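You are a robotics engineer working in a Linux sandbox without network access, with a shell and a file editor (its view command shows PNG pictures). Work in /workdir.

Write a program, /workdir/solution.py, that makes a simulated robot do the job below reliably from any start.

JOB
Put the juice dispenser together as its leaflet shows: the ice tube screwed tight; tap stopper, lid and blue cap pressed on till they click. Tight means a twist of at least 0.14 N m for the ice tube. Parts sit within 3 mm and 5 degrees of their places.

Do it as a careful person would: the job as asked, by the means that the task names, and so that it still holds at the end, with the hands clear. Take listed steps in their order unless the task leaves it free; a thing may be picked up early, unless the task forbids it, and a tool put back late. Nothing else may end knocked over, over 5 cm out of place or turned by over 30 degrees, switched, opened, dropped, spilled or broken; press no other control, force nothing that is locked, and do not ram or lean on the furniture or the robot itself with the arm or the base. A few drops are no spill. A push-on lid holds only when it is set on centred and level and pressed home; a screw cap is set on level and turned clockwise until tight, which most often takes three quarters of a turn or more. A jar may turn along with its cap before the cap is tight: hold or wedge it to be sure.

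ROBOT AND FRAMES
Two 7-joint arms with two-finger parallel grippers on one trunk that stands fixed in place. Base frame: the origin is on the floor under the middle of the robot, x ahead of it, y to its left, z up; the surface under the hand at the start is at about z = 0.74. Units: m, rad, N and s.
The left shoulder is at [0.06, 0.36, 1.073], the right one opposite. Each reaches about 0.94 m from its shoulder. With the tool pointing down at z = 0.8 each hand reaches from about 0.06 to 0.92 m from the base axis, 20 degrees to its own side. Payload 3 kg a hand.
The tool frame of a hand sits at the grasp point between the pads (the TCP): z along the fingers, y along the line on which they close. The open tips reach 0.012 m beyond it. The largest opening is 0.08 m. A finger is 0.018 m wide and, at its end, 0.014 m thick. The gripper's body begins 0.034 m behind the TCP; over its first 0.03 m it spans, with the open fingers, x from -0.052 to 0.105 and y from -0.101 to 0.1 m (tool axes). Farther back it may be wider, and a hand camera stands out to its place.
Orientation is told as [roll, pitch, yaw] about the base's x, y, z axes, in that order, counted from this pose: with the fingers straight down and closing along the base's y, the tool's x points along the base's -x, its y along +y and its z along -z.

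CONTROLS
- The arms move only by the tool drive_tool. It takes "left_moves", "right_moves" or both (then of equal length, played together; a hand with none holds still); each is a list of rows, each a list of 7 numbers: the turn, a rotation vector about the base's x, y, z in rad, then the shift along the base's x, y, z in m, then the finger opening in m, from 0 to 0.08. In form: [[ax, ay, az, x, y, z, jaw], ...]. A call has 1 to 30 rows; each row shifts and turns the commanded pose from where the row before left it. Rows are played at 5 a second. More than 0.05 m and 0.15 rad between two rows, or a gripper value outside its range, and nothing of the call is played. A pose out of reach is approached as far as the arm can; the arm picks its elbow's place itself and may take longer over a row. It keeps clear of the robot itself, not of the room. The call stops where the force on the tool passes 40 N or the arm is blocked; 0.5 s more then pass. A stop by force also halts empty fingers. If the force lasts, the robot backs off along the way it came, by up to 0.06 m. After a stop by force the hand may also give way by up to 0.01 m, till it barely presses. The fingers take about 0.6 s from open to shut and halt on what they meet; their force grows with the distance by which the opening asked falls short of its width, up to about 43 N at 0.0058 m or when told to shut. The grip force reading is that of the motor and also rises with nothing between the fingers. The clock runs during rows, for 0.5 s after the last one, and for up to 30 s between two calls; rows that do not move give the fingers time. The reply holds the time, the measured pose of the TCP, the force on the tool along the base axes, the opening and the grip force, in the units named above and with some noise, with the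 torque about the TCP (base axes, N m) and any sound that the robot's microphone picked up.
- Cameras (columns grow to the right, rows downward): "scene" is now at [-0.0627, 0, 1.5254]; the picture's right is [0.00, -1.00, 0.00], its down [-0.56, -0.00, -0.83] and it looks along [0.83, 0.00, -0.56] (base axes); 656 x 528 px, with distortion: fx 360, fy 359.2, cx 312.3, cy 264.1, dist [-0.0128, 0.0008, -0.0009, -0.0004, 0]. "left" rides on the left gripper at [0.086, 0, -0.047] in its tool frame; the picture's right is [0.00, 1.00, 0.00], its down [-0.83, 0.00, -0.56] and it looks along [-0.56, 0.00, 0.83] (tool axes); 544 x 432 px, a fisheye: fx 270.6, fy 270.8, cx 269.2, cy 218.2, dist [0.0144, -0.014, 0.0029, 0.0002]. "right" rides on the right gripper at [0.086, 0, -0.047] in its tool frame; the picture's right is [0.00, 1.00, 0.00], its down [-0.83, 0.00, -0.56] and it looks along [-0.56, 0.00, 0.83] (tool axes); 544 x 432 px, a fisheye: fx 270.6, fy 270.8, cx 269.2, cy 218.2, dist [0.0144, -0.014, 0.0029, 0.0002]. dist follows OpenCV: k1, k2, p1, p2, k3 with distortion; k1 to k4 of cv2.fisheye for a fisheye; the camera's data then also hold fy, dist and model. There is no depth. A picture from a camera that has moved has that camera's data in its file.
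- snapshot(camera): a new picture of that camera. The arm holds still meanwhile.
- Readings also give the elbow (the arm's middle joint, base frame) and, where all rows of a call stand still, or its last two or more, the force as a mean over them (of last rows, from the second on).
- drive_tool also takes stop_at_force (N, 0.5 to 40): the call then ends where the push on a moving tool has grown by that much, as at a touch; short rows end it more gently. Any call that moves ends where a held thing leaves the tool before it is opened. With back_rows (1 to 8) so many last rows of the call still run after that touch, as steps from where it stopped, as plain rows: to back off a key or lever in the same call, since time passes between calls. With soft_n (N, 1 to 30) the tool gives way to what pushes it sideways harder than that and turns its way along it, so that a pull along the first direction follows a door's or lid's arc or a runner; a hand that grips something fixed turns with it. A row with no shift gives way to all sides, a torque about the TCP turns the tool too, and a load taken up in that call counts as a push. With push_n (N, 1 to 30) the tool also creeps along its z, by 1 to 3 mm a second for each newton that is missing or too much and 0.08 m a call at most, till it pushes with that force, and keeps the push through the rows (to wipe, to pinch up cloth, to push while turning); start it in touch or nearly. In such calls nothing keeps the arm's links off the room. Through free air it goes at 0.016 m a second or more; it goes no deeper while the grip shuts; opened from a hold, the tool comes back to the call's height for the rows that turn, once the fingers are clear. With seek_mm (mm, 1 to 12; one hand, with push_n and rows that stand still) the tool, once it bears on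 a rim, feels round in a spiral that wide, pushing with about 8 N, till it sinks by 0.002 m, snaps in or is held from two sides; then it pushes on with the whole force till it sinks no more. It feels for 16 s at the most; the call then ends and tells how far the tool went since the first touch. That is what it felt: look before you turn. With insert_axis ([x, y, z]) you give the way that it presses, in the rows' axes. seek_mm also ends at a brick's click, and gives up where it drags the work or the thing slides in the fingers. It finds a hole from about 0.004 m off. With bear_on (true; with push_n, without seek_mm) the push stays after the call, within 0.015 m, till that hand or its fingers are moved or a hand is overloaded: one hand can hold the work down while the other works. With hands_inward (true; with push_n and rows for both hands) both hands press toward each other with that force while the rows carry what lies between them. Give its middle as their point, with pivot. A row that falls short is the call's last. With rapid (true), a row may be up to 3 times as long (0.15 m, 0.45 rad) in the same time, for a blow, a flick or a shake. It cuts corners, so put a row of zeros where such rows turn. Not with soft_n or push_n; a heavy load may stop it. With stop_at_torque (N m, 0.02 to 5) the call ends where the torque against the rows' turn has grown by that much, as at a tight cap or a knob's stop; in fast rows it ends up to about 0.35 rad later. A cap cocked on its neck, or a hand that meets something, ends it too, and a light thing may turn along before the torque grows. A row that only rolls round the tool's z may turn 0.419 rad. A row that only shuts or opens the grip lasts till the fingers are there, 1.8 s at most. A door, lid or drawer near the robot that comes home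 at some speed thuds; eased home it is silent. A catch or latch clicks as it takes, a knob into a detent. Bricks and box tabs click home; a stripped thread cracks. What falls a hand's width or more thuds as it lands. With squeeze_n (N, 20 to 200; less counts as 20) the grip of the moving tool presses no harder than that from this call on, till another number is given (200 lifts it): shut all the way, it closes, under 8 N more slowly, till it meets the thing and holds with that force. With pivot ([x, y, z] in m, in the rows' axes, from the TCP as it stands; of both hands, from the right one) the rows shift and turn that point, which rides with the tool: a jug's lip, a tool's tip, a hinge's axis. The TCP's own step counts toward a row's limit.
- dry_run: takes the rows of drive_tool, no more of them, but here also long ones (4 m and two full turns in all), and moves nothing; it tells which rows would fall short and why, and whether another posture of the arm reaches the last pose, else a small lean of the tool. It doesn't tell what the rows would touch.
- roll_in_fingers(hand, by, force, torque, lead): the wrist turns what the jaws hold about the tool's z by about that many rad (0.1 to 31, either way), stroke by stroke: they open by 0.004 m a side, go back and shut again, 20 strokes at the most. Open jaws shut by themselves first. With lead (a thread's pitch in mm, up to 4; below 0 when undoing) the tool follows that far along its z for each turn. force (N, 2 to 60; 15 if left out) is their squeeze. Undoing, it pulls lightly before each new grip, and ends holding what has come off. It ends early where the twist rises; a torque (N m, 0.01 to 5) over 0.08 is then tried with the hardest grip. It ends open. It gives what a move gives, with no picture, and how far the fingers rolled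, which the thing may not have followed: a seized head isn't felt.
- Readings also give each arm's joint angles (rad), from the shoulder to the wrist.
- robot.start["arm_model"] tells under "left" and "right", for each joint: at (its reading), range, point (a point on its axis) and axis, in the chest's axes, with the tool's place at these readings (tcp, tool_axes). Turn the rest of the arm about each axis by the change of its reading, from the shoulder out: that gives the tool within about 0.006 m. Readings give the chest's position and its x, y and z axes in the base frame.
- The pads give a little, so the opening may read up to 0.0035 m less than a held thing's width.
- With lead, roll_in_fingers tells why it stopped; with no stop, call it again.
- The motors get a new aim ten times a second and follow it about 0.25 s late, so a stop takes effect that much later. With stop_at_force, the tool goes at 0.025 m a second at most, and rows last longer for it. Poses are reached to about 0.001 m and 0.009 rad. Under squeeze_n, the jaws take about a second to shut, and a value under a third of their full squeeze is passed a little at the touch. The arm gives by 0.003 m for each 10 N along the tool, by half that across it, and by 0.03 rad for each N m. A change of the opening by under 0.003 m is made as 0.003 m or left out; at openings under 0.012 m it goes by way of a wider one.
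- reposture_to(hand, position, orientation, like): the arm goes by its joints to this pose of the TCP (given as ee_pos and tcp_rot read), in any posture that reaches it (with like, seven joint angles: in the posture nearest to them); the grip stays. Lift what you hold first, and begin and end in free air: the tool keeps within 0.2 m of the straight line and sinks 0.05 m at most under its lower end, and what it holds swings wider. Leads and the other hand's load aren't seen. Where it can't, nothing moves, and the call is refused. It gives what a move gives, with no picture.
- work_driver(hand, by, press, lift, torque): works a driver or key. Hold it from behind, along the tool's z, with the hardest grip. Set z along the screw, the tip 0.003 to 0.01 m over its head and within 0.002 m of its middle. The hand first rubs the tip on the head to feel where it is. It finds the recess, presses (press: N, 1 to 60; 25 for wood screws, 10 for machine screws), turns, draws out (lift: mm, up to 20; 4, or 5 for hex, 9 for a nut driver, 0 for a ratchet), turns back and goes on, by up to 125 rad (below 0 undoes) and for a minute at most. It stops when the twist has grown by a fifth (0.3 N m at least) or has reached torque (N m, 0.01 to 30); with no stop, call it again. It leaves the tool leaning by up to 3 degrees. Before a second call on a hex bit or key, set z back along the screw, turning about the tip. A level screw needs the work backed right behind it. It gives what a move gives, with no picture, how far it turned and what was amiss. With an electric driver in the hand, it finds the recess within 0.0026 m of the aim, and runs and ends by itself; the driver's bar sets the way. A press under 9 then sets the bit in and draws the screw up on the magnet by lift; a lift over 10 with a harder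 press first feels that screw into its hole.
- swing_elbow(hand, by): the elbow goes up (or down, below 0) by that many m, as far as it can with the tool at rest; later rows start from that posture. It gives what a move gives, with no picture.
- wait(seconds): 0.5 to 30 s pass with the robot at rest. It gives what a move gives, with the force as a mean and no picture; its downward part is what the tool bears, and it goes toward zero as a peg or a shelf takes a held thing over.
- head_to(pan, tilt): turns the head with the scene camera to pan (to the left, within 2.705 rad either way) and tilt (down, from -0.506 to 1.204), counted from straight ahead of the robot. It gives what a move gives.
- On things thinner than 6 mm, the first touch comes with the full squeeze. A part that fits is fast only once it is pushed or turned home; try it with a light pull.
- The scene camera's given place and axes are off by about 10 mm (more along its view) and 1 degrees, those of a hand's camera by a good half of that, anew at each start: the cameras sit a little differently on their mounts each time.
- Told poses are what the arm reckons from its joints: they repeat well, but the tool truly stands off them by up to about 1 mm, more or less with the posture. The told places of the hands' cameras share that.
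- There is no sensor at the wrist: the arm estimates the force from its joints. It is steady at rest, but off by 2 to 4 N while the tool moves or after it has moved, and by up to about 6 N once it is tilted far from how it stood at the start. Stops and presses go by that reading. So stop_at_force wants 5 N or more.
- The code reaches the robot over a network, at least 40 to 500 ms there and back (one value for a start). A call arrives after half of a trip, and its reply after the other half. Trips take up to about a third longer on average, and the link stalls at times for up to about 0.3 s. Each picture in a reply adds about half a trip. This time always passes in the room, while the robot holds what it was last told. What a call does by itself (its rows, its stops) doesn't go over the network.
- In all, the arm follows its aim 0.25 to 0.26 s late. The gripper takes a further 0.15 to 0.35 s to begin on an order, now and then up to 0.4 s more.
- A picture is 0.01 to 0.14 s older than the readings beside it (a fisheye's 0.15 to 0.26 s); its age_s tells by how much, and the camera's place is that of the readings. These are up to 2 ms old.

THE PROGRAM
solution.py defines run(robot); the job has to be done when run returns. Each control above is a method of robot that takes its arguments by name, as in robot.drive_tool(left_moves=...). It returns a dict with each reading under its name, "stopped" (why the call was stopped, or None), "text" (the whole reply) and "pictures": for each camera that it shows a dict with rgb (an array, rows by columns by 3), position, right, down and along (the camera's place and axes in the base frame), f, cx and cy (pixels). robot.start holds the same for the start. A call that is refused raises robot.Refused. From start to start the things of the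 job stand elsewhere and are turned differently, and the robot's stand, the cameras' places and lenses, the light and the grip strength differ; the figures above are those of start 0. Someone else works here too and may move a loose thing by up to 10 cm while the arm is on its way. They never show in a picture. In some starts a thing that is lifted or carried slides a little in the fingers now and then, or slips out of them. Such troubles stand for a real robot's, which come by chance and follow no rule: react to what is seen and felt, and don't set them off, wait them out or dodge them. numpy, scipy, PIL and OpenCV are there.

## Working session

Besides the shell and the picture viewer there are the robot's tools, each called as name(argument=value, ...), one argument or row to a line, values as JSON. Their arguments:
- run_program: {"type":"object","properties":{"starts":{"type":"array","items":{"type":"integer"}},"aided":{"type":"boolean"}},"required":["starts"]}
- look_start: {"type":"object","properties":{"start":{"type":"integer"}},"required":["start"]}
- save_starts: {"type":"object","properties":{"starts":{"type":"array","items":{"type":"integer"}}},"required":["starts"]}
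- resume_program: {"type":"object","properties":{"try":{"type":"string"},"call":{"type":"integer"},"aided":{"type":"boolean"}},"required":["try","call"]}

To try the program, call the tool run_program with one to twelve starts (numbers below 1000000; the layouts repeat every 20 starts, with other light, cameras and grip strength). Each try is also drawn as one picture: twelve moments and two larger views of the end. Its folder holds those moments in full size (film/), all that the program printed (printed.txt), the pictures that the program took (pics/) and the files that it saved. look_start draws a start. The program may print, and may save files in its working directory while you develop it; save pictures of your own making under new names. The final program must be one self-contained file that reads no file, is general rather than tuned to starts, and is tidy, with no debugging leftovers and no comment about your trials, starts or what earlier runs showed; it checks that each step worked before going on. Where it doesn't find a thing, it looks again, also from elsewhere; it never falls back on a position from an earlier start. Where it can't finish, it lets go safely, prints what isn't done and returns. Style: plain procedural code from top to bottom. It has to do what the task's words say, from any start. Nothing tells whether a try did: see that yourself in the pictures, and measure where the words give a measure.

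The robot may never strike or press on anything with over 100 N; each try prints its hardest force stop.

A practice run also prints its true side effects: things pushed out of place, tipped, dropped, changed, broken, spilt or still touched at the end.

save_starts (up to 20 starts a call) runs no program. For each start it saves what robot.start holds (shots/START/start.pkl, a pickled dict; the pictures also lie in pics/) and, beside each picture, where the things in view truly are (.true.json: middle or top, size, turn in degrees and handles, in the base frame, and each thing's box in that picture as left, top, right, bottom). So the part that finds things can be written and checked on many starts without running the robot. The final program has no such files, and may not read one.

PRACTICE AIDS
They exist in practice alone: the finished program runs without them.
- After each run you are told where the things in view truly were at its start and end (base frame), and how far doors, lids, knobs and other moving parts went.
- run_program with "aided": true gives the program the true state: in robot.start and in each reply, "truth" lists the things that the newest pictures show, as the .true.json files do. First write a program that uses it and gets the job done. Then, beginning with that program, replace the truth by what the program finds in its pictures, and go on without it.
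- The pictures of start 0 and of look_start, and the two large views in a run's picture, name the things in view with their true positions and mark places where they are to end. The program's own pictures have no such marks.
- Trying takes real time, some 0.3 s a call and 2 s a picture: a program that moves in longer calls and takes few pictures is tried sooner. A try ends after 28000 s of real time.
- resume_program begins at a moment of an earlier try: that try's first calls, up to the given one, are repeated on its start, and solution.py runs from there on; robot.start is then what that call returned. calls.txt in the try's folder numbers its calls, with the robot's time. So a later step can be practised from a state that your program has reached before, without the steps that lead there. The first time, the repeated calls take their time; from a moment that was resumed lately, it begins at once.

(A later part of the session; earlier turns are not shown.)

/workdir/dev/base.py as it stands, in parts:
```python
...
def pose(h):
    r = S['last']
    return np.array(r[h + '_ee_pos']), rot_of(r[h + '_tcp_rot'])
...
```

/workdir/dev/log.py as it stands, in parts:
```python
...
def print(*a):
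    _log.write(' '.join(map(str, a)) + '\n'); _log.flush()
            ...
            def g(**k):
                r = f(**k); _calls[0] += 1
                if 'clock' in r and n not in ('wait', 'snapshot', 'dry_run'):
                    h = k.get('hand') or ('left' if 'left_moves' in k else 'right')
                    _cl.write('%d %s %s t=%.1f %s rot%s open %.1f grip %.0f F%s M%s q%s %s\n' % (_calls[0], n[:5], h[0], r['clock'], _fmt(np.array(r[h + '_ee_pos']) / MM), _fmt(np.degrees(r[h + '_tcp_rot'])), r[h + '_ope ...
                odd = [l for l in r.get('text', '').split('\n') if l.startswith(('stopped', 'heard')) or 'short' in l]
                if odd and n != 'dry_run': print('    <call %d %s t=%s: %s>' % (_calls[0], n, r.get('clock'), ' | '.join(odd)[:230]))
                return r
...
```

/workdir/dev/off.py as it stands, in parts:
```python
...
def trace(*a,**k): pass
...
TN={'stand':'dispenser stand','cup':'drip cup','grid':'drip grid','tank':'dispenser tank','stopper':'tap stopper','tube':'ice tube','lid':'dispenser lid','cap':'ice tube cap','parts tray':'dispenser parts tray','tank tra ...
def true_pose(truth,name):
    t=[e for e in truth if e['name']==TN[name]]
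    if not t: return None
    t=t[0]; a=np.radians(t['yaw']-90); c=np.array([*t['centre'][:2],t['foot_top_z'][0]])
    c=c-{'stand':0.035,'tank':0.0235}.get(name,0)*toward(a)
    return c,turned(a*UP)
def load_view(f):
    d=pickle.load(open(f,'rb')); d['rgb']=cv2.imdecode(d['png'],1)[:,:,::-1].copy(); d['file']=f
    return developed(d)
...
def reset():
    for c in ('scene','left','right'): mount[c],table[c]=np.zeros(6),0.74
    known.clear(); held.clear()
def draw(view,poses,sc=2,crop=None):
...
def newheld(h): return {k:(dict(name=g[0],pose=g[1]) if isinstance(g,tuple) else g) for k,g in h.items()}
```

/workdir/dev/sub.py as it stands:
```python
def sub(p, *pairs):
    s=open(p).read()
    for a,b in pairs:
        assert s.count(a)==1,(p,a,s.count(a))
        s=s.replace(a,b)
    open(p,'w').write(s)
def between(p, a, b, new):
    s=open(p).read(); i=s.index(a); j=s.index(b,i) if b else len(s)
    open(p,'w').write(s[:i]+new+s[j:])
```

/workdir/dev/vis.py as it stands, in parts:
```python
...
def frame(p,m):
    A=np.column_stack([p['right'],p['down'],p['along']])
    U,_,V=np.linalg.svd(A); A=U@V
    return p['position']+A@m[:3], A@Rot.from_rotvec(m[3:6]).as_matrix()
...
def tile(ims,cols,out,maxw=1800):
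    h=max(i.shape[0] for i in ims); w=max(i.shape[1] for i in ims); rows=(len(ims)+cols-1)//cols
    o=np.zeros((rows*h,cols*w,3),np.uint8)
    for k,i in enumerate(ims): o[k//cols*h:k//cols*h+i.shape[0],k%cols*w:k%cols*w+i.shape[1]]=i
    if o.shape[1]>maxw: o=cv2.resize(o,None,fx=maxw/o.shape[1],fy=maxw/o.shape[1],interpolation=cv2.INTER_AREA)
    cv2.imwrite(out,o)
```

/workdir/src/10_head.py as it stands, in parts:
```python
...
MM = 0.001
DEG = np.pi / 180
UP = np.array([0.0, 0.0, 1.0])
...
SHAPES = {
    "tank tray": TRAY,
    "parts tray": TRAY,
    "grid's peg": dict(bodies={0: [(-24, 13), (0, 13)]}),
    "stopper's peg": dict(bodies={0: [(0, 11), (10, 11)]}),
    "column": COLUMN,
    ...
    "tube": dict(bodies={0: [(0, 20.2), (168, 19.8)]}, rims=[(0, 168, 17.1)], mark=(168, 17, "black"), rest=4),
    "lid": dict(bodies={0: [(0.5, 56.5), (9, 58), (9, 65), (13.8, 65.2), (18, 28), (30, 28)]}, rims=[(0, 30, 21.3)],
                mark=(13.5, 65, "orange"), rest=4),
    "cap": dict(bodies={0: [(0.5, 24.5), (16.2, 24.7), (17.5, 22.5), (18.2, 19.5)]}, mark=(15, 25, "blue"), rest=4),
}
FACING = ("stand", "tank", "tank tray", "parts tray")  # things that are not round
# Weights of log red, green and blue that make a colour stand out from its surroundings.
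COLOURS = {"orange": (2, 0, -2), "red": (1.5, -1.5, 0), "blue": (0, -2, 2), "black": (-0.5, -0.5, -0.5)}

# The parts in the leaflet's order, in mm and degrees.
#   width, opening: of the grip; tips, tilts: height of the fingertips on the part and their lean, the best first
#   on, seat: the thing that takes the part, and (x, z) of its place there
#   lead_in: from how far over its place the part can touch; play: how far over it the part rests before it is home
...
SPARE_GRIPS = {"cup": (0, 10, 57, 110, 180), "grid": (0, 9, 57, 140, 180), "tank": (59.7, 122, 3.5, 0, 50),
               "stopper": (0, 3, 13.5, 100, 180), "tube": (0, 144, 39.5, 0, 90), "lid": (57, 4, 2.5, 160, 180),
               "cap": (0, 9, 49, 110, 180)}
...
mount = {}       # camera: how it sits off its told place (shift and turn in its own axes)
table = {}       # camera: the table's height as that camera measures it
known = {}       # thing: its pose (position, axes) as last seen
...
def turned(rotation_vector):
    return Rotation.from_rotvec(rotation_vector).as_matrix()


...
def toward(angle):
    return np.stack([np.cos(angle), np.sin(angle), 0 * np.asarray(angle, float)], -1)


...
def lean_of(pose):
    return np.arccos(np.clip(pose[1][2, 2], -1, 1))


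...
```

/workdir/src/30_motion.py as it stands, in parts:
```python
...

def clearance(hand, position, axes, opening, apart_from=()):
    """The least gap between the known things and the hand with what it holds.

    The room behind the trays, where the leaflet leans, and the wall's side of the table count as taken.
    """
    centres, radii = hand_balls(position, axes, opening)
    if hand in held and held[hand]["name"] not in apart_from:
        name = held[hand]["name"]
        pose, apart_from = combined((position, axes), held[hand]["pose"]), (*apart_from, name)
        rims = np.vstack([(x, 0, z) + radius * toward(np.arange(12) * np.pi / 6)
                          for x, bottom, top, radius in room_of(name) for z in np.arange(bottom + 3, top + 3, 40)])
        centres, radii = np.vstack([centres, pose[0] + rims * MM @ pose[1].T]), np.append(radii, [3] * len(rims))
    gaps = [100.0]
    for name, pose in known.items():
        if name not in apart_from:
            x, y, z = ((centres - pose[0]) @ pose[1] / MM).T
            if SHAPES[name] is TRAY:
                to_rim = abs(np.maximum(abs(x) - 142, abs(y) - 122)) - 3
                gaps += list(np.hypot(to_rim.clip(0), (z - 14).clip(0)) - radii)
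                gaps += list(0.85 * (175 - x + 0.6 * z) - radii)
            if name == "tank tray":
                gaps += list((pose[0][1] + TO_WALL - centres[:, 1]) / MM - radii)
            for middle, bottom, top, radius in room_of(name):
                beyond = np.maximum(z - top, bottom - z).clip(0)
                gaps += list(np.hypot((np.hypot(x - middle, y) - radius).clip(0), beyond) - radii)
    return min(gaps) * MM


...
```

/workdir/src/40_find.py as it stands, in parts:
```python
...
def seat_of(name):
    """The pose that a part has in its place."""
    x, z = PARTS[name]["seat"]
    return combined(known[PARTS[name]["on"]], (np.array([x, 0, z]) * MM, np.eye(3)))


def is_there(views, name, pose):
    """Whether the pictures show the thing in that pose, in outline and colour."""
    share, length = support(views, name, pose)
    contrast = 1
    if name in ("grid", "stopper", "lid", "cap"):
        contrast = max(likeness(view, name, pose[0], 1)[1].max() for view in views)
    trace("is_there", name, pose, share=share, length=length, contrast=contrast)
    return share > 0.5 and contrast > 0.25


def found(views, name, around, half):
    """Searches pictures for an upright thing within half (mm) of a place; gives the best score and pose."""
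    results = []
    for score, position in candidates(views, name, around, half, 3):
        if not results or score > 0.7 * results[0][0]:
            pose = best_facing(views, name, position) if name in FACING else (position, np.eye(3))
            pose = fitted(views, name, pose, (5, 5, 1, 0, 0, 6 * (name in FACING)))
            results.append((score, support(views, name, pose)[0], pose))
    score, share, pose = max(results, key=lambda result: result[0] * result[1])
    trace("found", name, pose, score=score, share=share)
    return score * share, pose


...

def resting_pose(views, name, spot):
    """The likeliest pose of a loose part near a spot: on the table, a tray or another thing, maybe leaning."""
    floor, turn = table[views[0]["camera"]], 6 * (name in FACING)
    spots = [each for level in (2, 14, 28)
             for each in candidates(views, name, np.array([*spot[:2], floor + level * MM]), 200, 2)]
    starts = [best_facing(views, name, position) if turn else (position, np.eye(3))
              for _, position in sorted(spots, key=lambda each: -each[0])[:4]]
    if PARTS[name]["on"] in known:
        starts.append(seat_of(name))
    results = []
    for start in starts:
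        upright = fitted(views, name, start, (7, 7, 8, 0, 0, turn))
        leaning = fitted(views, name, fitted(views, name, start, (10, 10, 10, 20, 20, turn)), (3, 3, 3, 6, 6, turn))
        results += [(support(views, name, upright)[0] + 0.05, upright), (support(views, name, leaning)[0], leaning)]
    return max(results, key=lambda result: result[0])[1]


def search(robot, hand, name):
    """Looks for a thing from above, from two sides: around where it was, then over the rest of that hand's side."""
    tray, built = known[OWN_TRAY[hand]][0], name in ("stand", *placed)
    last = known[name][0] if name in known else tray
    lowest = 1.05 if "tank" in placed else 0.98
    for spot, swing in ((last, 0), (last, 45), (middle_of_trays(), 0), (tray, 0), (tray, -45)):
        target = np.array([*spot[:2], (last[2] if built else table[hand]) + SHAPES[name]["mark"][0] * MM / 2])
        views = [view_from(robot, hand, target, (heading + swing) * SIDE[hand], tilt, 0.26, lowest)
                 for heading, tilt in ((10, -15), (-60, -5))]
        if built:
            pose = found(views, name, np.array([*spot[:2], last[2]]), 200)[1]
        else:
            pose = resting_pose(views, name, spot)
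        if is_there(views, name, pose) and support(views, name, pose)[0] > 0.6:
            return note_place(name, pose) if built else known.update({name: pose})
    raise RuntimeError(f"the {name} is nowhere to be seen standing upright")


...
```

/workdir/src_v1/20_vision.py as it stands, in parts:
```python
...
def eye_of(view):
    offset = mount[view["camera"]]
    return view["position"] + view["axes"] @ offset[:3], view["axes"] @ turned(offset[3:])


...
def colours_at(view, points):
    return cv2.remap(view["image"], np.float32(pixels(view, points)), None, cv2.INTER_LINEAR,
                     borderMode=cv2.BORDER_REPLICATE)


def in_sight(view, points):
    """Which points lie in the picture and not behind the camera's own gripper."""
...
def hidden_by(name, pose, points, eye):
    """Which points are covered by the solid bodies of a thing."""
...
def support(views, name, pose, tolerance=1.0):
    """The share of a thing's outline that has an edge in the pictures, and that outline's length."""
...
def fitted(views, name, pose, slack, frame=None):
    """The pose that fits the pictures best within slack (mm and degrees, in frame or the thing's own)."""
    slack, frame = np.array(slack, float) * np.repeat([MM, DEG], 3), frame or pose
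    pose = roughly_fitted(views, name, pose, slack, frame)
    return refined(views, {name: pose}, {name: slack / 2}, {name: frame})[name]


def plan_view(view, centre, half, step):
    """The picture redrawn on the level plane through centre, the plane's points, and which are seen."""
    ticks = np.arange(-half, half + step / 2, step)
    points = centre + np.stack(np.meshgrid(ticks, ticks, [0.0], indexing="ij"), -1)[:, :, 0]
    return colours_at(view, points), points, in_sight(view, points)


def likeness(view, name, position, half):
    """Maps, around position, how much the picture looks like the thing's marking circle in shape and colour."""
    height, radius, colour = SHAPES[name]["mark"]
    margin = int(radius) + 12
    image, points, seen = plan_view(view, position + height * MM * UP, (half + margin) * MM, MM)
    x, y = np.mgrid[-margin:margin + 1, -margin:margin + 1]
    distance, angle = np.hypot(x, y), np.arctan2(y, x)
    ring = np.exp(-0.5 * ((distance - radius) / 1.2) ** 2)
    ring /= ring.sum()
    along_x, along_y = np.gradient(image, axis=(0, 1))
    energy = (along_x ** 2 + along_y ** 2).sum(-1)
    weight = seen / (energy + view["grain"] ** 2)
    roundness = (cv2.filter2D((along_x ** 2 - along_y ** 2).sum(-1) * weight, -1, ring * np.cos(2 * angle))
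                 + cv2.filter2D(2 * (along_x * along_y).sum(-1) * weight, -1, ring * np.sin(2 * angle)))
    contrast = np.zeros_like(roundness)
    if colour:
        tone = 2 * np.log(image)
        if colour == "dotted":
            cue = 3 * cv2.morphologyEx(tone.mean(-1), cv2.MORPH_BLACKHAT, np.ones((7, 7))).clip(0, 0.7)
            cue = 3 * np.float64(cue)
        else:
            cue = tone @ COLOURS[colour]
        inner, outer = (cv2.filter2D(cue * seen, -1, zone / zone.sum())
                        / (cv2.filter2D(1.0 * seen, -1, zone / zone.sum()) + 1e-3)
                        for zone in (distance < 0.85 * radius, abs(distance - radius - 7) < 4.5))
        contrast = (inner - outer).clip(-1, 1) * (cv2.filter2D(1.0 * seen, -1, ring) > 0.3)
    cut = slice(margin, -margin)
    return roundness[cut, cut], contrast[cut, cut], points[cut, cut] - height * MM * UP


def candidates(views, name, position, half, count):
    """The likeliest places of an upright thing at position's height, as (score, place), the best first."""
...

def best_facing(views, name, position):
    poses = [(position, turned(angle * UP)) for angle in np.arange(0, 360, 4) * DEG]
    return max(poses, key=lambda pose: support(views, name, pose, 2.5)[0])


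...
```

```bash
cd /workdir; cat > dev/t8.py <<'E'
import sys; sys.path.insert(0,'dev')
from off import *
def setup(v):
    reset(); mount.update(v['mount']); table.update(v['table'])
vs=[load_view(f'runs/026_start4/view{i:03d}.pkl') for i in range(29,35)]
setup(vs[0])
T={e['name']:e for v in vs for e in v['truth']}
ims=[]
for name,top in (('cup',20),('grid',11),('cap',18.2),('lid',30)):
    e=T[TN[name]]; pose=(np.array([*e['centre'][:2],e['centre'][2]+top*MM/2]),turned([np.pi,0,0]))
    t=time.time(); pose=fitted(vs[:4],name,pose,(4,4,3,4,4,0)); t1=time.time()
    print(name,(pose[0]-e['centre'])/MM,lean_of(pose)/DEG,support(vs[:2],name,pose),t1-t,time.time()-t1)
    # radial profile on the plane of the underside
    for v in vs[:4]:
        r=np.arange(10,70,0.5); pts=pose[0]+(r[:,None,None]*MM*toward(np.linspace(0,6.28,90))[None])@pose[1].T
        c=colours_at(v,pts); g=np.linalg.norm(np.diff(c,axis=0),axis=-1); g=np.median(g,axis=1)
        print('   ',[(float(r[i]+.25),round(float(g[i]/v['grain']),1)) for i in range(1,len(g)-1) if g[i]>g[i-1] and g[i]>=g[i+1] and g[i]>1.0*v['grain']])
    for v in (vs[0],vs[1],vs[3]): ims.append(draw(v,{name:pose},4,30))
tile(ims,6,'dev/a.png')
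E
python3 dev/t8.py
```

```text
cup [0.06 0.45 9.95] 179.27128470393623 (np.float64(0.8134415252986325), np.float64(279.90518919211854)) 0.0862269401550293 0.002475738525390625
    [(27.75, 5.8), (32.25, 2.2), (33.25, 2.3), (34.75, 2.2), (37.25, 1.9), (38.25, 1.9), (40.25, 1.7), (41.75, 1.6), (44.75, 1.2), (46.25, 1.2), (47.25, 1.2)]
    [(27.25, 5.4), (33.25, 1.6), (36.25, 1.8), (38.75, 1.6), (39.75, 1.6), (43.25, 1.2)]
    [(27.75, 7.2), (34.75, 1.2), (36.75, 1.0), (38.25, 1.0), (40.25, 1.1), (42.25, 1.1), (44.75, 1.1), (47.25, 1.0)]
    [(27.25, 11.3), (34.25, 2.6), (35.25, 2.6), (36.25, 2.6), (37.75, 2.9), (41.25, 2.1), (42.25, 2.0), (43.25, 1.8), (45.25, 1.6), (47.75, 1.3)]
grid [-0.27  0.1   6.6 ] 178.4178094483631 (np.float64(0.869898492846033), np.float64(750.0486106292908)) 0.12134337425231934 0.003554821014404297
    [(21.75, 5.0), (24.25, 28.3), (28.75, 14.7), (32.75, 1.4), (34.75, 1.2)]
    [(23.25, 8.3), (26.25, 7.6), (29.75, 1.8), (32.25, 1.2), (34.25, 1.3)]
    [(23.75, 8.4), (25.25, 8.6), (26.25, 9.5), (35.75, 1.0)]
    [(24.25, 19.1), (25.25, 18.4), (26.75, 11.3), (31.75, 2.2), (34.25, 1.9), (36.25, 1.8), (37.25, 1.9), (52.75, 1.2), (54.25, 1.0), (55.75, 1.1), (59.75, 1.4), (61.75, 1.3), (63.25, 1.5), (66.75, 1.2), (67.75, 1.2)]
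cap [-0.73  0.59  9.62] 178.91383542378497 (np.float64(0.7825511739871256), np.float64(339.92777220117244)) 0.0741732120513916 0.0026504993438720703
    [(11.75, 1.6), (20.25, 11.7), (24.25, 3.6), (31.75, 1.1), (32.75, 1.1), (36.75, 1.4), (40.75, 1.5), (41.75, 1.5), (43.25, 1.5), (44.75, 1.5), (47.75, 1.0)]
    [(11.75, 1.7), (14.25, 2.5), (20.75, 12.3), (24.75, 4.7), (29.75, 1.4), (30.75, 1.6)]
    [(11.75, 1.2), (14.75, 2.0), (19.25, 8.6), (21.25, 18.1), (24.75, 6.8), (28.25, 1.8), (29.75, 1.8)]
    [(15.25, 2.4), (17.25, 2.8), (20.75, 15.7), (24.75, 5.9), (28.75, 1.3), (30.75, 1.3), (31.75, 1.3), (32.75, 1.4), (33.75, 1.4), (35.75, 1.1)]
lid [ 0.66  0.7  15.07] 177.3629670446884 (np.float64(0.7230015443557449), np.float64(1096.9802444056047)) 0.19871735572814941 0.005680084228515625
    [(10.75, 2.2), (12.25, 2.2), (16.25, 2.3), (20.25, 1.1), (21.75, 1.2), (25.25, 2.1), (26.25, 2.1), (27.25, 2.1), (41.25, 1.1), (42.75, 1.3), (44.25, 1.3), (48.25, 1.6), (51.75, 5.7), (55.75, 4.8), (60.75, 1.5), (62.75, 1.9), (65.25, 1.2)]
    [(12.25, 2.0), (15.75, 1.2), (37.25, 1.1), (38.75, 1.1), (39.75, 1.1), (41.75, 1.4), (48.25, 2.9), (51.75, 3.5), (55.75, 2.4), (56.75, 2.4), (57.75, 2.1), (64.25, 1.1), (65.75, 1.1)]
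    [(11.25, 1.8), (13.75, 2.8), (28.25, 1.1), (37.25, 1.0), (42.75, 1.5), (43.75, 1.5), (48.25, 2.1), (49.25, 2.4), (51.25, 7.5), (56.25, 3.7), (62.75, 1.1)]
    [(12.25, 2.2), (15.75, 3.1), (29.25, 1.0), (32.75, 1.4), (33.75, 1.4), (35.25, 1.2), (36.75, 1.2), (39.25, 1.6), (41.75, 2.0), (44.25, 2.7), (49.25, 4.0), (51.25, 12.1), (55.75, 7.6), (62.75, 2.0), (65.25, 1.5)]
```

View /workdir/dev/a.png

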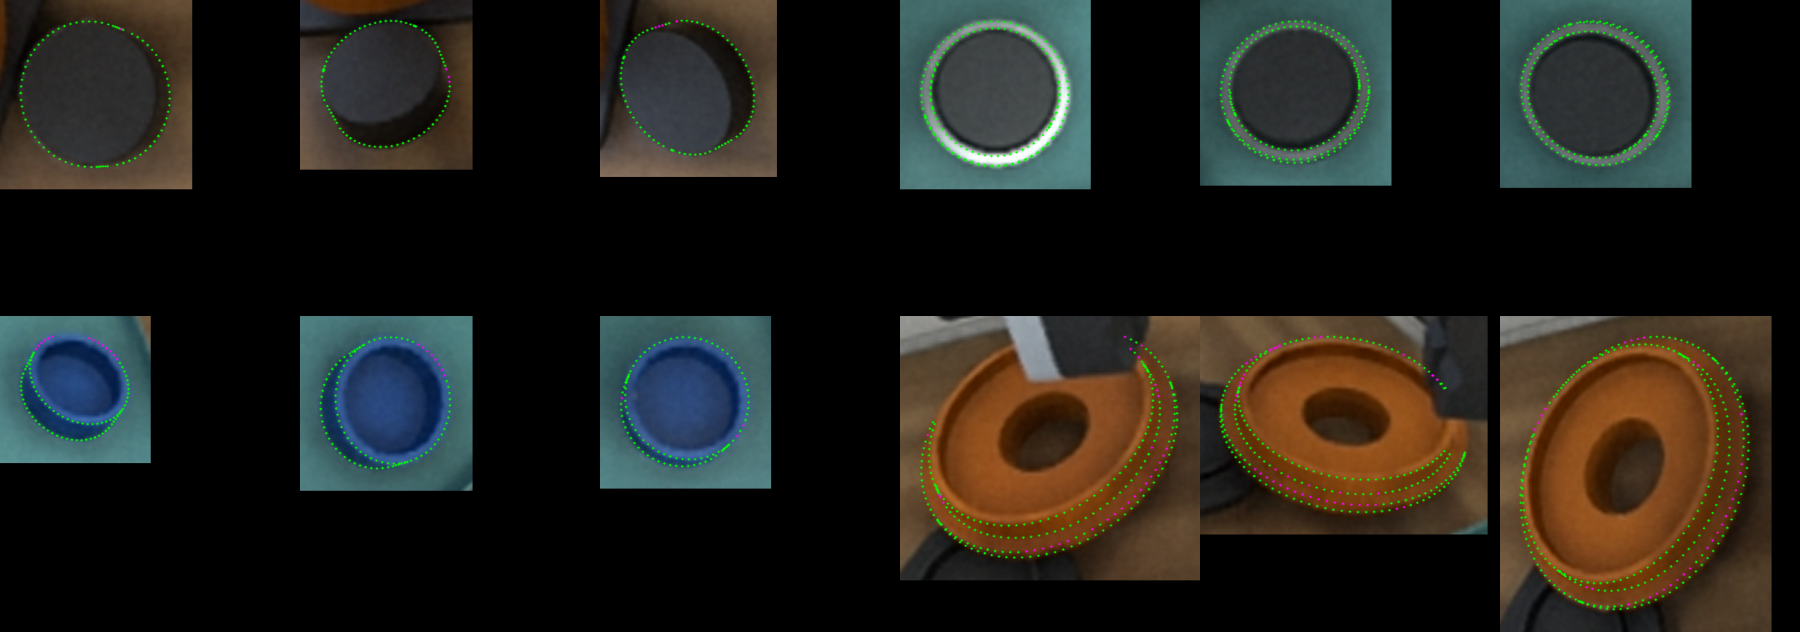

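```bash
cd /workdir; cp -r src src_v2; cat > /tmp/e.py <<'E'
exec(open('dev/sub.py').read())
sub('src/10_head.py',
 ('''(18, 28), (30, 28)]}, rims=[(0, 30, 21.3)],
                mark=(13.5, 65, "orange"), rest=4),''','''(18, 28), (30, 28)]},
                rims=[(0, 30, 21.3), (0, 0.5, 51.4)], mark=(13.5, 65, "orange"), rest=4),'''),
 ('''(18.2, 19.5)]}, mark=(15, 25, "blue"), rest=4),''','''(18.2, 19.5)]}, rims=[(0, 0.5, 20.6)],
                mark=(15, 25, "blue"), rest=4),'''),
 ('"lid": (57, 4, 2.5, 160, 180)','"lid": (54.5, 4, 5.7, 160, 180)'),
 ('"stopper": (0, 3, 13.5, 100, 180)','"stopper": (0, 3, 12.6, 100, 180)'))
sub('src/20_vision.py',
 ('''def best_facing(''','''def lying_tubes(views, centre, half):
    """The tube's likeliest poses on its side: where a strip of its size is greyer than what lies around it."""
    plans = [plan_view(view, centre, half, 3 * MM) for view in views]
    grey = sum(np.where(seen, -np.ptp(np.log(image), axis=-1), -0.3).clip(-0.3) for image, _, seen in plans)
    x, y = np.mgrid[-105:106:3, -105:106:3]
    results = []
    for angle in np.arange(0, 360, 5) * DEG:
        along, across = abs(x * np.cos(angle) + y * np.sin(angle)), abs(y * np.cos(angle) - x * np.sin(angle))
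        strip, around = (along < 84) & (across < 16), (along < 100) & (across < 36) & ((along > 88) | (across > 24))
        score = cv2.filter2D(grey, -1, strip / strip.sum() - around / around.sum())
        middle = plans[0][1].reshape(-1, 3)[score.argmax()]
        results.append((score.max(), (middle - 84 * MM * toward(angle), turned(angle * UP) @ turned([0, np.pi / 2, 0]))))
    return [pose for _, pose in sorted(results, key=lambda result: -result[0])[:8]]


def best_facing('''))
sub('src/40_find.py',
 ('''    contrast = 1
    if name in ("grid", "stopper", "lid", "cap"):
        contrast = max(likeness(view, name, pose[0], 1)[1].max() for view in views)
    trace("is_there", name, pose, share=share, length=length, contrast=contrast)
    return share > 0.5 and contrast > 0.25
''','''    contrast = 1
    if name in ("grid", "stopper", "lid", "cap"):
        under_mark = pose[0] + SHAPES[name]["mark"][0] * MM * (pose[1][:, 2] - UP)
        contrast = max(likeness(view, name, under_mark, 1)[1].max() for view in views)
    trace("is_there", name, pose, share=share, length=length, contrast=contrast)
    holes_hidden = name == "grid" and lean_of(pose) > 90 * DEG
    return share > 0.5 and (contrast > 0.25) != holes_hidden
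'''))
between('src/40_find.py','def resting_pose','def search','''def poses_through(name, point):
    """Poses of a part in all attitudes, with its axis through a point."""
    attitudes = [turned(heading * DEG * UP) @ turned([0, lean * DEG, 0]) for lean in range(0, 181, 30)
                 for heading in range(0, 360, 30 if lean % 180 else 6 if name in FACING else 360)]
    return [(point - along * MM * axes[:, 2], axes) for axes in attitudes
            for along in (SHAPES[name]["mark"][0], SHAPES[name]["mark"][0] / 2, 0)]


def can_rest(name, pose, floor):
    """Whether a pose is neither sunk into the table or into another thing, nor high in the air."""
    rims = pose[0] + rims_of(name) @ pose[1].T
    middle = rims.mean(0, keepdims=True)
    inside = any(hidden_by(other, known[other], middle, middle + MM * UP) for other in known if other != name)
    return -8 * MM < rims[:, 2].min() - floor < 35 * MM and not inside


def evidence(views, name, pose, tolerance=1.0):
    """By how much the edges that are seen on a thing's outline outweigh those that are missing."""
    share, length = support(views, name, pose, tolerance)
    return (share - 0.4) * np.sqrt(length)


def resting_pose(views, name, spot, half):
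    """The likeliest pose of a loose part within half (mm) of a spot, however it lies; None if it is not seen."""
    floor, mark, turn = table[views[0]["camera"]], SHAPES[name]["mark"][0], 6 * (name in FACING)
    spots = [each for level in {10 - mark, 22 - mark, 2, 14, 28}
             for each in candidates(views, name, np.array([*spot[:2], floor + level * MM]), half, 2)]
    starts = lying_tubes(views, np.array([*spot[:2], floor + 24 * MM]), (half + 105) * MM) if name == "tube" else []
    for _, position in sorted(spots, key=lambda each: -each[0])[:5]:
        poses = [pose for pose in poses_through(name, position + mark * MM * UP) if can_rest(name, pose, floor)]
        poses.sort(key=lambda pose: -evidence(views, name, pose, 3))
        for low, high, count in ((0, 15, 1), (15, 165, 4), (165, 181, 1)):
            starts += [pose for pose in poses if low <= lean_of(pose) / DEG < high][:count]
    results = []
    for start in starts:
        middle = start[0] + start[1] @ rims_of(name).mean(0), start[1]
        close = fitted(views, name, start, (7, 7, 8, 0, 0, turn))
        free = fitted(views, name, fitted(views, name, start, (10, 10, 10, 20, 20, turn), middle), (3, 3, 3, 6, 6, turn))
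        results += [(evidence(views, name, pose) * favour, pose) for pose, favour in ((close, 1.1), (free, 1))
                    if can_rest(name, pose, floor)]
    seat = fitted(views, name, seat_of(name), (4, 4, 4, 5, 5, turn))
    results.append((evidence(views, name, seat), seat))
    for _, pose in sorted(results, key=lambda result: -result[0]):
        if support(views, name, pose)[0] > 0.6 and is_there(views, name, pose):
            return pose
    return None


''')
sub('src/30_motion.py',
 ('''def clearance(''','''def rims_of(name):
    """Points all round the outside of a thing, in its own frame."""
    return np.vstack([(x, 0, z) + radius * toward(np.arange(12) * np.pi / 6) for x, bottom, top, radius in room_of(name)
                      for z in np.linspace(bottom, top, 2 + int((top - bottom) / 40))]) * MM


def clearance('''),
 ('''        rims = np.vstack([(x, 0, z) + radius * toward(np.arange(12) * np.pi / 6)
                          for x, bottom, top, radius in room_of(name) for z in np.arange(bottom + 3, top + 3, 40)])
        centres, radii = np.vstack([centres, pose[0] + rims * MM @ pose[1].T]), np.append(radii, [3] * len(rims))
''','''        rims = pose[0] + rims_of(name) @ pose[1].T
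        centres, radii = np.vstack([centres, rims]), np.append(radii, np.ones(len(rims)))
'''))
E
python3 /tmp/e.py
cat > dev/t9.py <<'E'
import sys; sys.path.insert(0,'dev')
from off import *
CASES=[('026_start4',(29,30),'cup'),('026_start4',(29,30),'grid'),('026_start4',(32,33),'grid'),('026_start4',(29,30),'cap'),('026_start4',(29,30),'lid'),('026_start4',(35,36),'tube'),
('026_start16',(26,27),'grid'),('026_start16',(26,27),'cap'),('026_start16',(26,27),'stopper'),('026_start16',(29,30),'stopper'),('026_start16',(26,27),'lid'),('026_start16',(32,33),'tube'),('026_start16',(26,27),'cup'),('026_start4',(29,30),'stopper'),
('022_start11',(18,19),'grid'),('023_start11',(30,31),'tank'),('023_start11',(32,33),'tank')]
sel=sys.argv[1:]
ims=[]
for k,(run,idx,name) in enumerate(CASES):
    if sel and str(k) not in sel and name not in sel: continue
    vs=[load_view(f'runs/{run}/view{i:03d}.pkl') for i in idx]
    reset(); mount.update(vs[0]['mount']); table.update(vs[0]['table']); known.update(vs[0]['known'])
    T={e['name']:e for v in vs for e in v['truth']}
    if run.startswith('026'):
        for n in ('cup','grid','cap','lid','stopper','tube'): known[n]=(np.array([0,0,0.]),np.eye(3))
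    e=T.get(TN[name]); c=np.array(e['centre']) if e and e['centre'][2]>0.7 and e['centre'][1]>-0.5 else known['parts tray'][0]
    t=time.time(); pose=resting_pose(vs,name,c+[0.03,-0.04,0],200); t=time.time()-t
    if pose is None: print(k,run,name,'None',e and (e['centre'],e['tilt']),'%.1fs'%t); continue
    top=max(z for _,_,z,_ in room_of(name)); mid=pose[0]+pose[1]@np.array([0.0235*(name=='tank'),0,top*MM/2])
    print(k,run,name,'err',(mid-c)/MM,'lean %.0f/%s'%(lean_of(pose)/DEG,e and e['tilt']),'share %.2f len %.0f'%support(vs,name,pose),'%.1fs'%t)
    im=draw(vs[0],{name:pose},3,30); ims.append(cv2.resize(im,None,fx=min(1,300/max(im.shape)),fy=min(1,300/max(im.shape))))
tile(ims,6,'dev/a.png')
E
python3 dev/t9.py
```

```text
0 026_start4 cup err [  24.84 -125.49   -6.17] lean 180/180 share 0.80 len 308 13.3s
1 026_start4 grid err [ 116.92 -147.37   -0.55] lean 21/180 share 0.63 len 366 16.1s
2 026_start4 grid err [-0.7   0.08 -5.12] lean 0/180 share 0.87 len 393 17.1s
3 026_start4 cap err [-1.01  0.68  0.97] lean 180/180 share 0.84 len 526 14.5s
4 026_start4 lid err [ 0.55  1.11 -0.79] lean 177/177 share 0.76 len 1378 11.7s
5 026_start4 tube err [-0.15 -0.22 -1.25] lean 90/90 share 0.82 len 750 12.5s
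6 026_start16 grid err [-0.68 -0.05 -4.1 ] lean 180/180 share 0.76 len 439 15.0s
7 026_start16 cap err [-0.91 -0.72 -2.71] lean 180/180 share 0.65 len 339 13.6s
8 026_start16 stopper err [ 3.3  -1.97  7.96] lean 166/18 share 0.68 len 173 14.0s
9 026_start16 stopper err [ 0.07  0.06 -0.48] lean 10/18 share 0.85 len 160 15.4s
10 026_start16 lid err [ 18.54 156.7  -34.17] lean 17/81 share 0.63 len 181 9.4s
11 026_start16 tube err [ 0.01 -0.14 -0.83] lean 91/90 share 0.86 len 743 12.7s
12 026_start16 cup err [-83.15  60.39   6.43] lean 0/0 share 0.71 len 388 13.8s
13 026_start4 stopper err [ 24.04 -72.73  10.29] lean 18/90 share 0.62 len 161 16.1s
14 022_start11 grid None ([0.288, -0.168, 0.755], 161) 5.3s
15 023_start11 tank err [ 1.34 -3.83  0.91] lean 11/11 share 0.84 len 2425 28.3s
16 023_start11 tank err [ 1.65 -4.    0.73] lean 11/11 share 0.85 len 3092 30.6s
```

```bash
cd /workdir; cat > dev/t10.py <<'E'
import sys; sys.path.insert(0,'dev')
from off import *
from collections import defaultdict
S=defaultdict(list)
def disc(view,centre,axes,r):
    pts=centre+(np.linspace(0.1,1,8)[:,None,None]*r*MM*toward(np.linspace(0,6.28,24)))@axes.T
    return pts
def stats(v,name,pose,key):
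    z,r,_=SHAPES[name]['mark']
    c=pose[0]+pose[1][:,2]*z*MM
    pts=disc(v,c,pose[1],0.7*r)
    if in_sight(v,pts).mean()<0.95: return
    tone=np.median(2*np.log(colours_at(v,pts)).reshape(-1,3),0)
    image,points,seen=plan_view(v,c,30*MM,MM)
    bh=cv2.morphologyEx((2*np.log(image)).mean(-1),cv2.MORPH_BLACKHAT,np.ones((7,7))).clip(0,0.7)*9
    x,y=np.mgrid[-30:31,-30:31]; d=np.hypot(x,y)
    S[key].append([tone[0]-tone[1],tone[2]-tone[1],tone.mean()-2*np.log(16),bh[d<17].mean(),np.linalg.norm(eye_of(v)[0]-c)/MM])
for run in sorted(glob.glob('runs/023*'))+sorted(glob.glob('runs/021*')):
    for i in range(7,11):
        v=load_view(f'{run}/view{i:03d}.pkl'); reset(); mount.update(load_view(f'{run}/view012.pkl')['mount'])
        for name in ('cup','grid','stopper','lid','cap'):
            p=true_pose(v['truth'],name)
            if p: stats(v,name,p,name)
        p=true_pose(v['truth'],'stopper')
        if p: stats(v,'cap',(p[0]+[-0.25,0,-0.017],p[1]),'wood?')
for run,idx in (('026_start4',range(29,35)),('026_start16',range(26,32))):
    for i in idx:
        v=load_view(f'runs/{run}/view{i:03d}.pkl'); reset(); mount.update(v['mount'])
        for e in v['truth']:
            if e['name']==TN['grid']: stats(v,'grid',(np.array(e['centre'])+[0,0,0.0055],turned([np.pi,0,0])),'flipped grid')
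for k,a in S.items():
    a=np.array(a); print(k,len(a)); print('   ',np.percentile(a,[0,5,50,95,100],axis=0).T.round(2).tolist())
E
python3 dev/t10.py
```

```text
cup 80
    [[-0.13, -0.11, -0.04, 0.02, 0.03], [-0.07, -0.05, 0.06, 0.12, 0.14], [2.75, 3.07, 3.51, 3.83, 3.96], [0.01, 0.02, 0.24, 0.69, 0.96], [135.03, 154.04, 230.86, 291.75, 313.7]]
grid 80
    [[-0.1, -0.08, -0.03, 0.02, 0.04], [-0.06, -0.04, 0.03, 0.08, 0.1], [4.3, 4.55, 4.78, 5.09, 5.24], [1.34, 1.43, 1.8, 1.96, 2.07], [125.32, 130.89, 219.82, 238.24, 247.74]]
stopper 80
    [[0.63, 0.83, 0.97, 1.09, 1.18], [-0.13, -0.12, 0.0, 0.05, 0.11], [4.01, 4.12, 4.35, 4.52, 4.66], [0.13, 0.19, 0.29, 0.48, 0.62], [168.2, 187.65, 220.65, 244.19, 251.83]]
lid 80
    [[0.49, 0.52, 0.59, 0.68, 0.74], [-1.31, -1.15, -0.71, -0.52, -0.42], [3.87, 3.95, 4.21, 4.44, 4.51], [0.11, 0.13, 0.36, 0.63, 0.88], [228.0, 241.21, 274.54, 293.02, 304.04]]
cap 80
    [[-0.64, -0.6, -0.53, -0.45, -0.41], [0.42, 0.44, 0.53, 0.57, 0.59], [4.18, 4.34, 4.58, 4.71, 4.86], [0.01, 0.01, 0.04, 0.14, 0.2], [174.76, 184.57, 255.17, 303.45, 319.31]]
wood? 39
    [[-0.07, -0.06, 0.0, 0.06, 0.07], [-0.11, -0.09, 0.01, 0.06, 0.09], [2.89, 2.96, 3.17, 4.57, 4.83], [0.06, 0.08, 0.17, 0.35, 0.4], [335.33, 338.24, 359.73, 393.15, 405.49]]
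flipped grid 12
    [[-0.1, -0.09, -0.08, -0.06, -0.05], [0.01, 0.02, 0.07, 0.11, 0.12], [3.93, 3.94, 4.21, 4.42, 4.51], [0.01, 0.01, 0.12, 0.65, 0.87], [314.11, 315.57, 366.76, 568.96, 573.31]]
```

```bash
cd /workdir; cat > /tmp/e.py <<'E'
exec(open('dev/sub.py').read())
sub('src/10_head.py',
 ('''"black": (-0.5, -0.5, -0.5)}
''','''"black": (-0.5, -0.5, -0.5)}
# Log red and log blue over green of the parts that have a colour of their own, and by how much that varies.
TINTS = {"cup": (0, 0, 0.3), "grid": (0, 0, 0.3), "stopper": (1, 0, 0.5), "tube": (0, 0, 0.35),
         "lid": (0.6, -0.85, 0.55), "cap": (-0.55, 0.55, 0.35)}
'''))
between('src/40_find.py','def is_there','def found','''def has_tint(view, name, pose):
    """Whether a picture shows the part's colour where it would be, and holes just if that is the grid's top."""
    height, radius, _ = SHAPES[name]["mark"]
    image, points, seen = plan_view(view, pose[0] + 0.8 * height * MM * pose[1][:, 2], 0.55 * radius * MM, MM)
    if seen.mean() < 0.2:
        return False
    tone = 2 * np.log(image)
    red, green, blue = np.median(tone[seen], axis=0)
    dotted = holes_in(tone)[seen].mean() > 0.8
    trace("tint", name, None, red=red - green, blue=blue - green, holes=holes_in(tone)[seen].mean())
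    return (np.hypot(red - green - TINTS[name][0], blue - green - TINTS[name][1]) < TINTS[name][2]
            and (name not in ("cup", "grid") or dotted == (name == "grid" and lean_of(pose) < 90 * DEG)))


def is_there(views, name, pose):
    """Whether the pictures show the thing in that pose, in outline and colour."""
    share, length = support(views, name, pose)
    trace("is_there", name, pose, share=share, length=length)
    return share > 0.5 and (name not in TINTS or any(has_tint(view, name, pose) for view in views))


''')
sub('src/20_vision.py',
 ('''        if colour == "dotted":
            cue = 3 * cv2.morphologyEx(tone.mean(-1), cv2.MORPH_BLACKHAT, np.ones((7, 7))).clip(0, 0.7)
            cue = 3 * np.float64(cue)
        else:
            cue = tone @ COLOURS[colour]
''','''        cue = holes_in(tone) if colour == "dotted" else tone @ COLOURS[colour]
'''),
 ('''def likeness(''','''def holes_in(tone):
    """How much each point of a plan view is a small dark spot."""
    return 9.0 * np.float64(cv2.morphologyEx(tone.mean(-1), cv2.MORPH_BLACKHAT, np.ones((7, 7))).clip(0, 0.7))


def likeness('''))
E
python3 /tmp/e.py
cat > dev/t10.py <<'E'
import sys; sys.path.insert(0,'dev')
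import off
from off import *
from collections import defaultdict
S=defaultdict(list); last={}
off.trace=lambda tag,n,p,**k: last.update(k)
for run in sorted(glob.glob('runs/023*'))+sorted(glob.glob('runs/021*')):
    for f in sorted(glob.glob(run+'/view*.pkl'))[12:]:
        v=load_view(f); reset(); mount.update(v['mount'])
        if v['camera']=='scene': continue
        h=[g['name'] for g in newheld(v['held']).values()]
        for e in v['truth']:
            name=[n for n in TINTS if TN[n]==e['name']]
            if not name or e['tilt'] or name[0] in h: continue
            name=name[0]; p=true_pose(v['truth'],name); d=np.linalg.norm(p[0]-eye_of(v)[0])
            if d>0.3 or support([v],name,p,1.5)[0]<0.5: continue
            last.clear(); ok=has_tint(v,name,p)
            if last: S[name].append([last['red'],last['blue'],last['holes'],ok,d])
            if last and not ok and name not in('cup',): print(f,name,p[0].round(3),{k:round(float(x),2) for k,x in last.items()})
for k,a in S.items():
    a=np.array(a); print(k,len(a),a[:,3].mean()); print('   ',np.percentile(a[:,:3],[0,2,50,98,100],axis=0).T.round(2).tolist())
E
python3 dev/t10.py | tail -60
```

```text
runs/023_start3/view027.pkl grid [0.51 0.2  0.77] {'red': 0.31, 'blue': -0.22, 'holes': 1.98}
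runs/023_start3/view030.pkl grid [0.51 0.2  0.77] {'red': 0.72, 'blue': 0.01, 'holes': 0.48}
runs/023_start3/view035.pkl tube [0.6  0.21 0.85] {'red': 0.41, 'blue': -0.27, 'holes': 0.36}
runs/021_start0/view020.pkl grid [0.62 0.11 0.77] {'red': 0.36, 'blue': -0.15, 'holes': 1.84}
runs/021_start0/view026.pkl grid [0.62 0.11 0.77] {'red': 0.35, 'blue': -0.17, 'holes': 1.98}
runs/021_start0/view027.pkl grid [0.62 0.11 0.77] {'red': 0.4, 'blue': -0.24, 'holes': 1.95}
runs/021_start0/view028.pkl grid [0.62 0.11 0.77] {'red': 0.34, 'blue': -0.2, 'holes': 2.02}
runs/021_start0/view036.pkl tube [0.71 0.15 0.85] {'red': 0.51, 'blue': -0.41, 'holes': 0.68}
runs/021_start0/view038.pkl tube [0.71 0.15 0.85] {'red': 0.52, 'blue': -0.68, 'holes': 0.67}
runs/021_start10/view018.pkl grid [0.34 0.23 0.77] {'red': 0.3, 'blue': -0.15, 'holes': 1.8}
runs/021_start10/view024.pkl grid [0.34 0.23 0.77] {'red': 0.31, 'blue': -0.17, 'holes': 1.85}
runs/021_start10/view025.pkl grid [0.34 0.23 0.77] {'red': 0.31, 'blue': -0.18, 'holes': 1.9}
runs/021_start10/view026.pkl grid [0.34 0.23 0.77] {'red': 0.3, 'blue': -0.17, 'holes': 1.87}
runs/021_start10/view027.pkl tube [0.52 0.44 0.74] {'red': -0.37, 'blue': -0.22, 'holes': 0.48}
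runs/021_start10/view034.pkl tube [0.42 0.28 0.85] {'red': 0.54, 'blue': -1.23, 'holes': 1.21}
runs/021_start10/view036.pkl tube [0.42 0.28 0.85] {'red': 0.44, 'blue': -0.47, 'holes': 0.46}
runs/021_start10/view038.pkl lid [0.42 0.28 0.97] {'red': 0.07, 'blue': -0.0, 'holes': 0.34}
runs/021_start2/view012.pkl grid [ 0.36 -0.23  0.77] {'red': 0.22, 'blue': -0.19, 'holes': 0.34}
runs/021_start2/view012.pkl cap [ 0.47 -0.27  0.74] {'red': -0.2, 'blue': 0.24, 'holes': 0.27}
runs/021_start2/view013.pkl grid [ 0.36 -0.23  0.77] {'red': 0.12, 'blue': -0.11, 'holes': 0.66}
runs/021_start4/view022.pkl grid [0.35 0.01 0.77] {'red': 0.32, 'blue': -0.21, 'holes': 1.68}
runs/021_start4/view028.pkl grid [0.35 0.01 0.77] {'red': 0.37, 'blue': -0.28, 'holes': 1.89}
runs/021_start4/view029.pkl grid [0.35 0.01 0.77] {'red': 0.39, 'blue': -0.31, 'holes': 1.95}
runs/021_start4/view030.pkl grid [0.35 0.01 0.77] {'red': 0.4, 'blue': -0.26, 'holes': 1.89}
runs/021_start4/view038.pkl tube [0.42 0.08 0.85] {'red': 0.55, 'blue': -0.89, 'holes': 0.97}
runs/021_start4/view040.pkl tube [0.42 0.08 0.85] {'red': 0.51, 'blue': -0.48, 'holes': 0.81}
runs/021_start4/view042.pkl lid [0.42 0.08 0.97] {'red': 0.02, 'blue': -0.41, 'holes': 0.26}
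runs/021_start5/view020.pkl grid [0.35 0.24 0.77] {'red': 0.42, 'blue': -0.27, 'holes': 1.72}
runs/021_start5/view026.pkl grid [0.35 0.24 0.77] {'red': 0.42, 'blue': -0.31, 'holes': 1.72}
runs/021_start5/view027.pkl grid [0.35 0.24 0.77] {'red': 0.46, 'blue': -0.4, 'holes': 1.81}
runs/021_start5/view028.pkl grid [0.35 0.24 0.77] {'red': 0.43, 'blue': -0.32, 'holes': 1.71}
runs/021_start6/view013.pkl grid [ 0.41 -0.19  0.77] {'red': -0.07, 'blue': 0.05, 'holes': 0.72}
runs/021_start6/view020.pkl grid [0.38 0.07 0.77] {'red': 0.32, 'blue': -0.17, 'holes': 1.74}
runs/021_start6/view026.pkl grid [0.38 0.07 0.77] {'red': 0.33, 'blue': -0.24, 'holes': 1.76}
runs/021_start6/view027.pkl grid [0.38 0.07 0.77] {'red': 0.36, 'blue': -0.29, 'holes': 1.87}
runs/021_start6/view028.pkl grid [0.38 0.07 0.77] {'red': 0.38, 'blue': -0.26, 'holes': 1.74}
runs/021_start6/view036.pkl tube [0.47 0.1  0.85] {'red': 0.53, 'blue': -1.12, 'holes': 1.12}
runs/021_start6/view040.pkl lid [0.47 0.1  0.97] {'red': -0.0, 'blue': -0.18, 'holes': 0.3}
runs/021_start7/view020.pkl grid [0.31 0.16 0.77] {'red': 0.33, 'blue': -0.18, 'holes': 1.82}
runs/021_start7/view026.pkl grid [0.31 0.16 0.77] {'red': 0.31, 'blue': -0.19, 'holes': 1.96}
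runs/021_start7/view027.pkl grid [0.31 0.16 0.77] {'red': 0.34, 'blue': -0.27, 'holes': 1.88}
runs/021_start7/view028.pkl grid [0.31 0.16 0.77] {'red': 0.31, 'blue': -0.22, 'holes': 1.93}
runs/021_start9/view020.pkl grid [0.4  0.14 0.77] {'red': 0.37, 'blue': -0.18, 'holes': 1.75}
runs/021_start9/view026.pkl grid [0.4  0.14 0.77] {'red': 0.38, 'blue': -0.24, 'holes': 1.86}
runs/021_start9/view027.pkl grid [0.4  0.14 0.77] {'red': 0.4, 'blue': -0.26, 'holes': 1.83}
runs/021_start9/view028.pkl grid [0.4  0.14 0.77] {'red': 0.36, 'blue': -0.24, 'holes': 1.75}
runs/021_start9/view036.pkl tube [0.48 0.18 0.85] {'red': 0.56, 'blue': -0.94, 'holes': 0.99}
runs/021_start9/view040.pkl lid [0.49 0.18 0.97] {'red': 0.09, 'blue': -0.02, 'holes': 0.23}
cup 150 0.4666666666666667
    [[-0.11, -0.1, 0.08, 0.44, 0.46], [-0.47, -0.41, -0.05, 0.11, 0.13], [0.22, 0.28, 0.92, 1.94, 2.04]]
grid 127 0.4015748031496063
    [[-0.14, -0.07, 0.29, 0.45, 0.72], [-0.46, -0.38, -0.16, 0.06, 0.08], [0.34, 0.59, 1.68, 1.98, 2.02]]
stopper 144 1.0
    [[0.56, 0.7, 0.98, 1.11, 1.12], [-0.16, -0.13, -0.01, 0.06, 0.08], [0.1, 0.13, 0.31, 0.71, 0.86]]
lid 138 0.9710144927536232
    [[-0.0, 0.08, 0.56, 0.64, 0.7], [-1.07, -0.97, -0.76, -0.35, -0.0], [0.0, 0.05, 0.3, 0.82, 0.93]]
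cap 103 0.9902912621359223
    [[-0.65, -0.62, -0.53, -0.41, -0.2], [0.24, 0.41, 0.53, 0.58, 0.6], [0.03, 0.04, 0.11, 0.24, 0.27]]
tube 43 0.5116279069767442
    [[-0.42, -0.37, -0.05, 0.55, 0.56], [-1.23, -1.14, -0.2, -0.0, 0.02], [0.12, 0.18, 0.66, 1.14, 1.21]]
```

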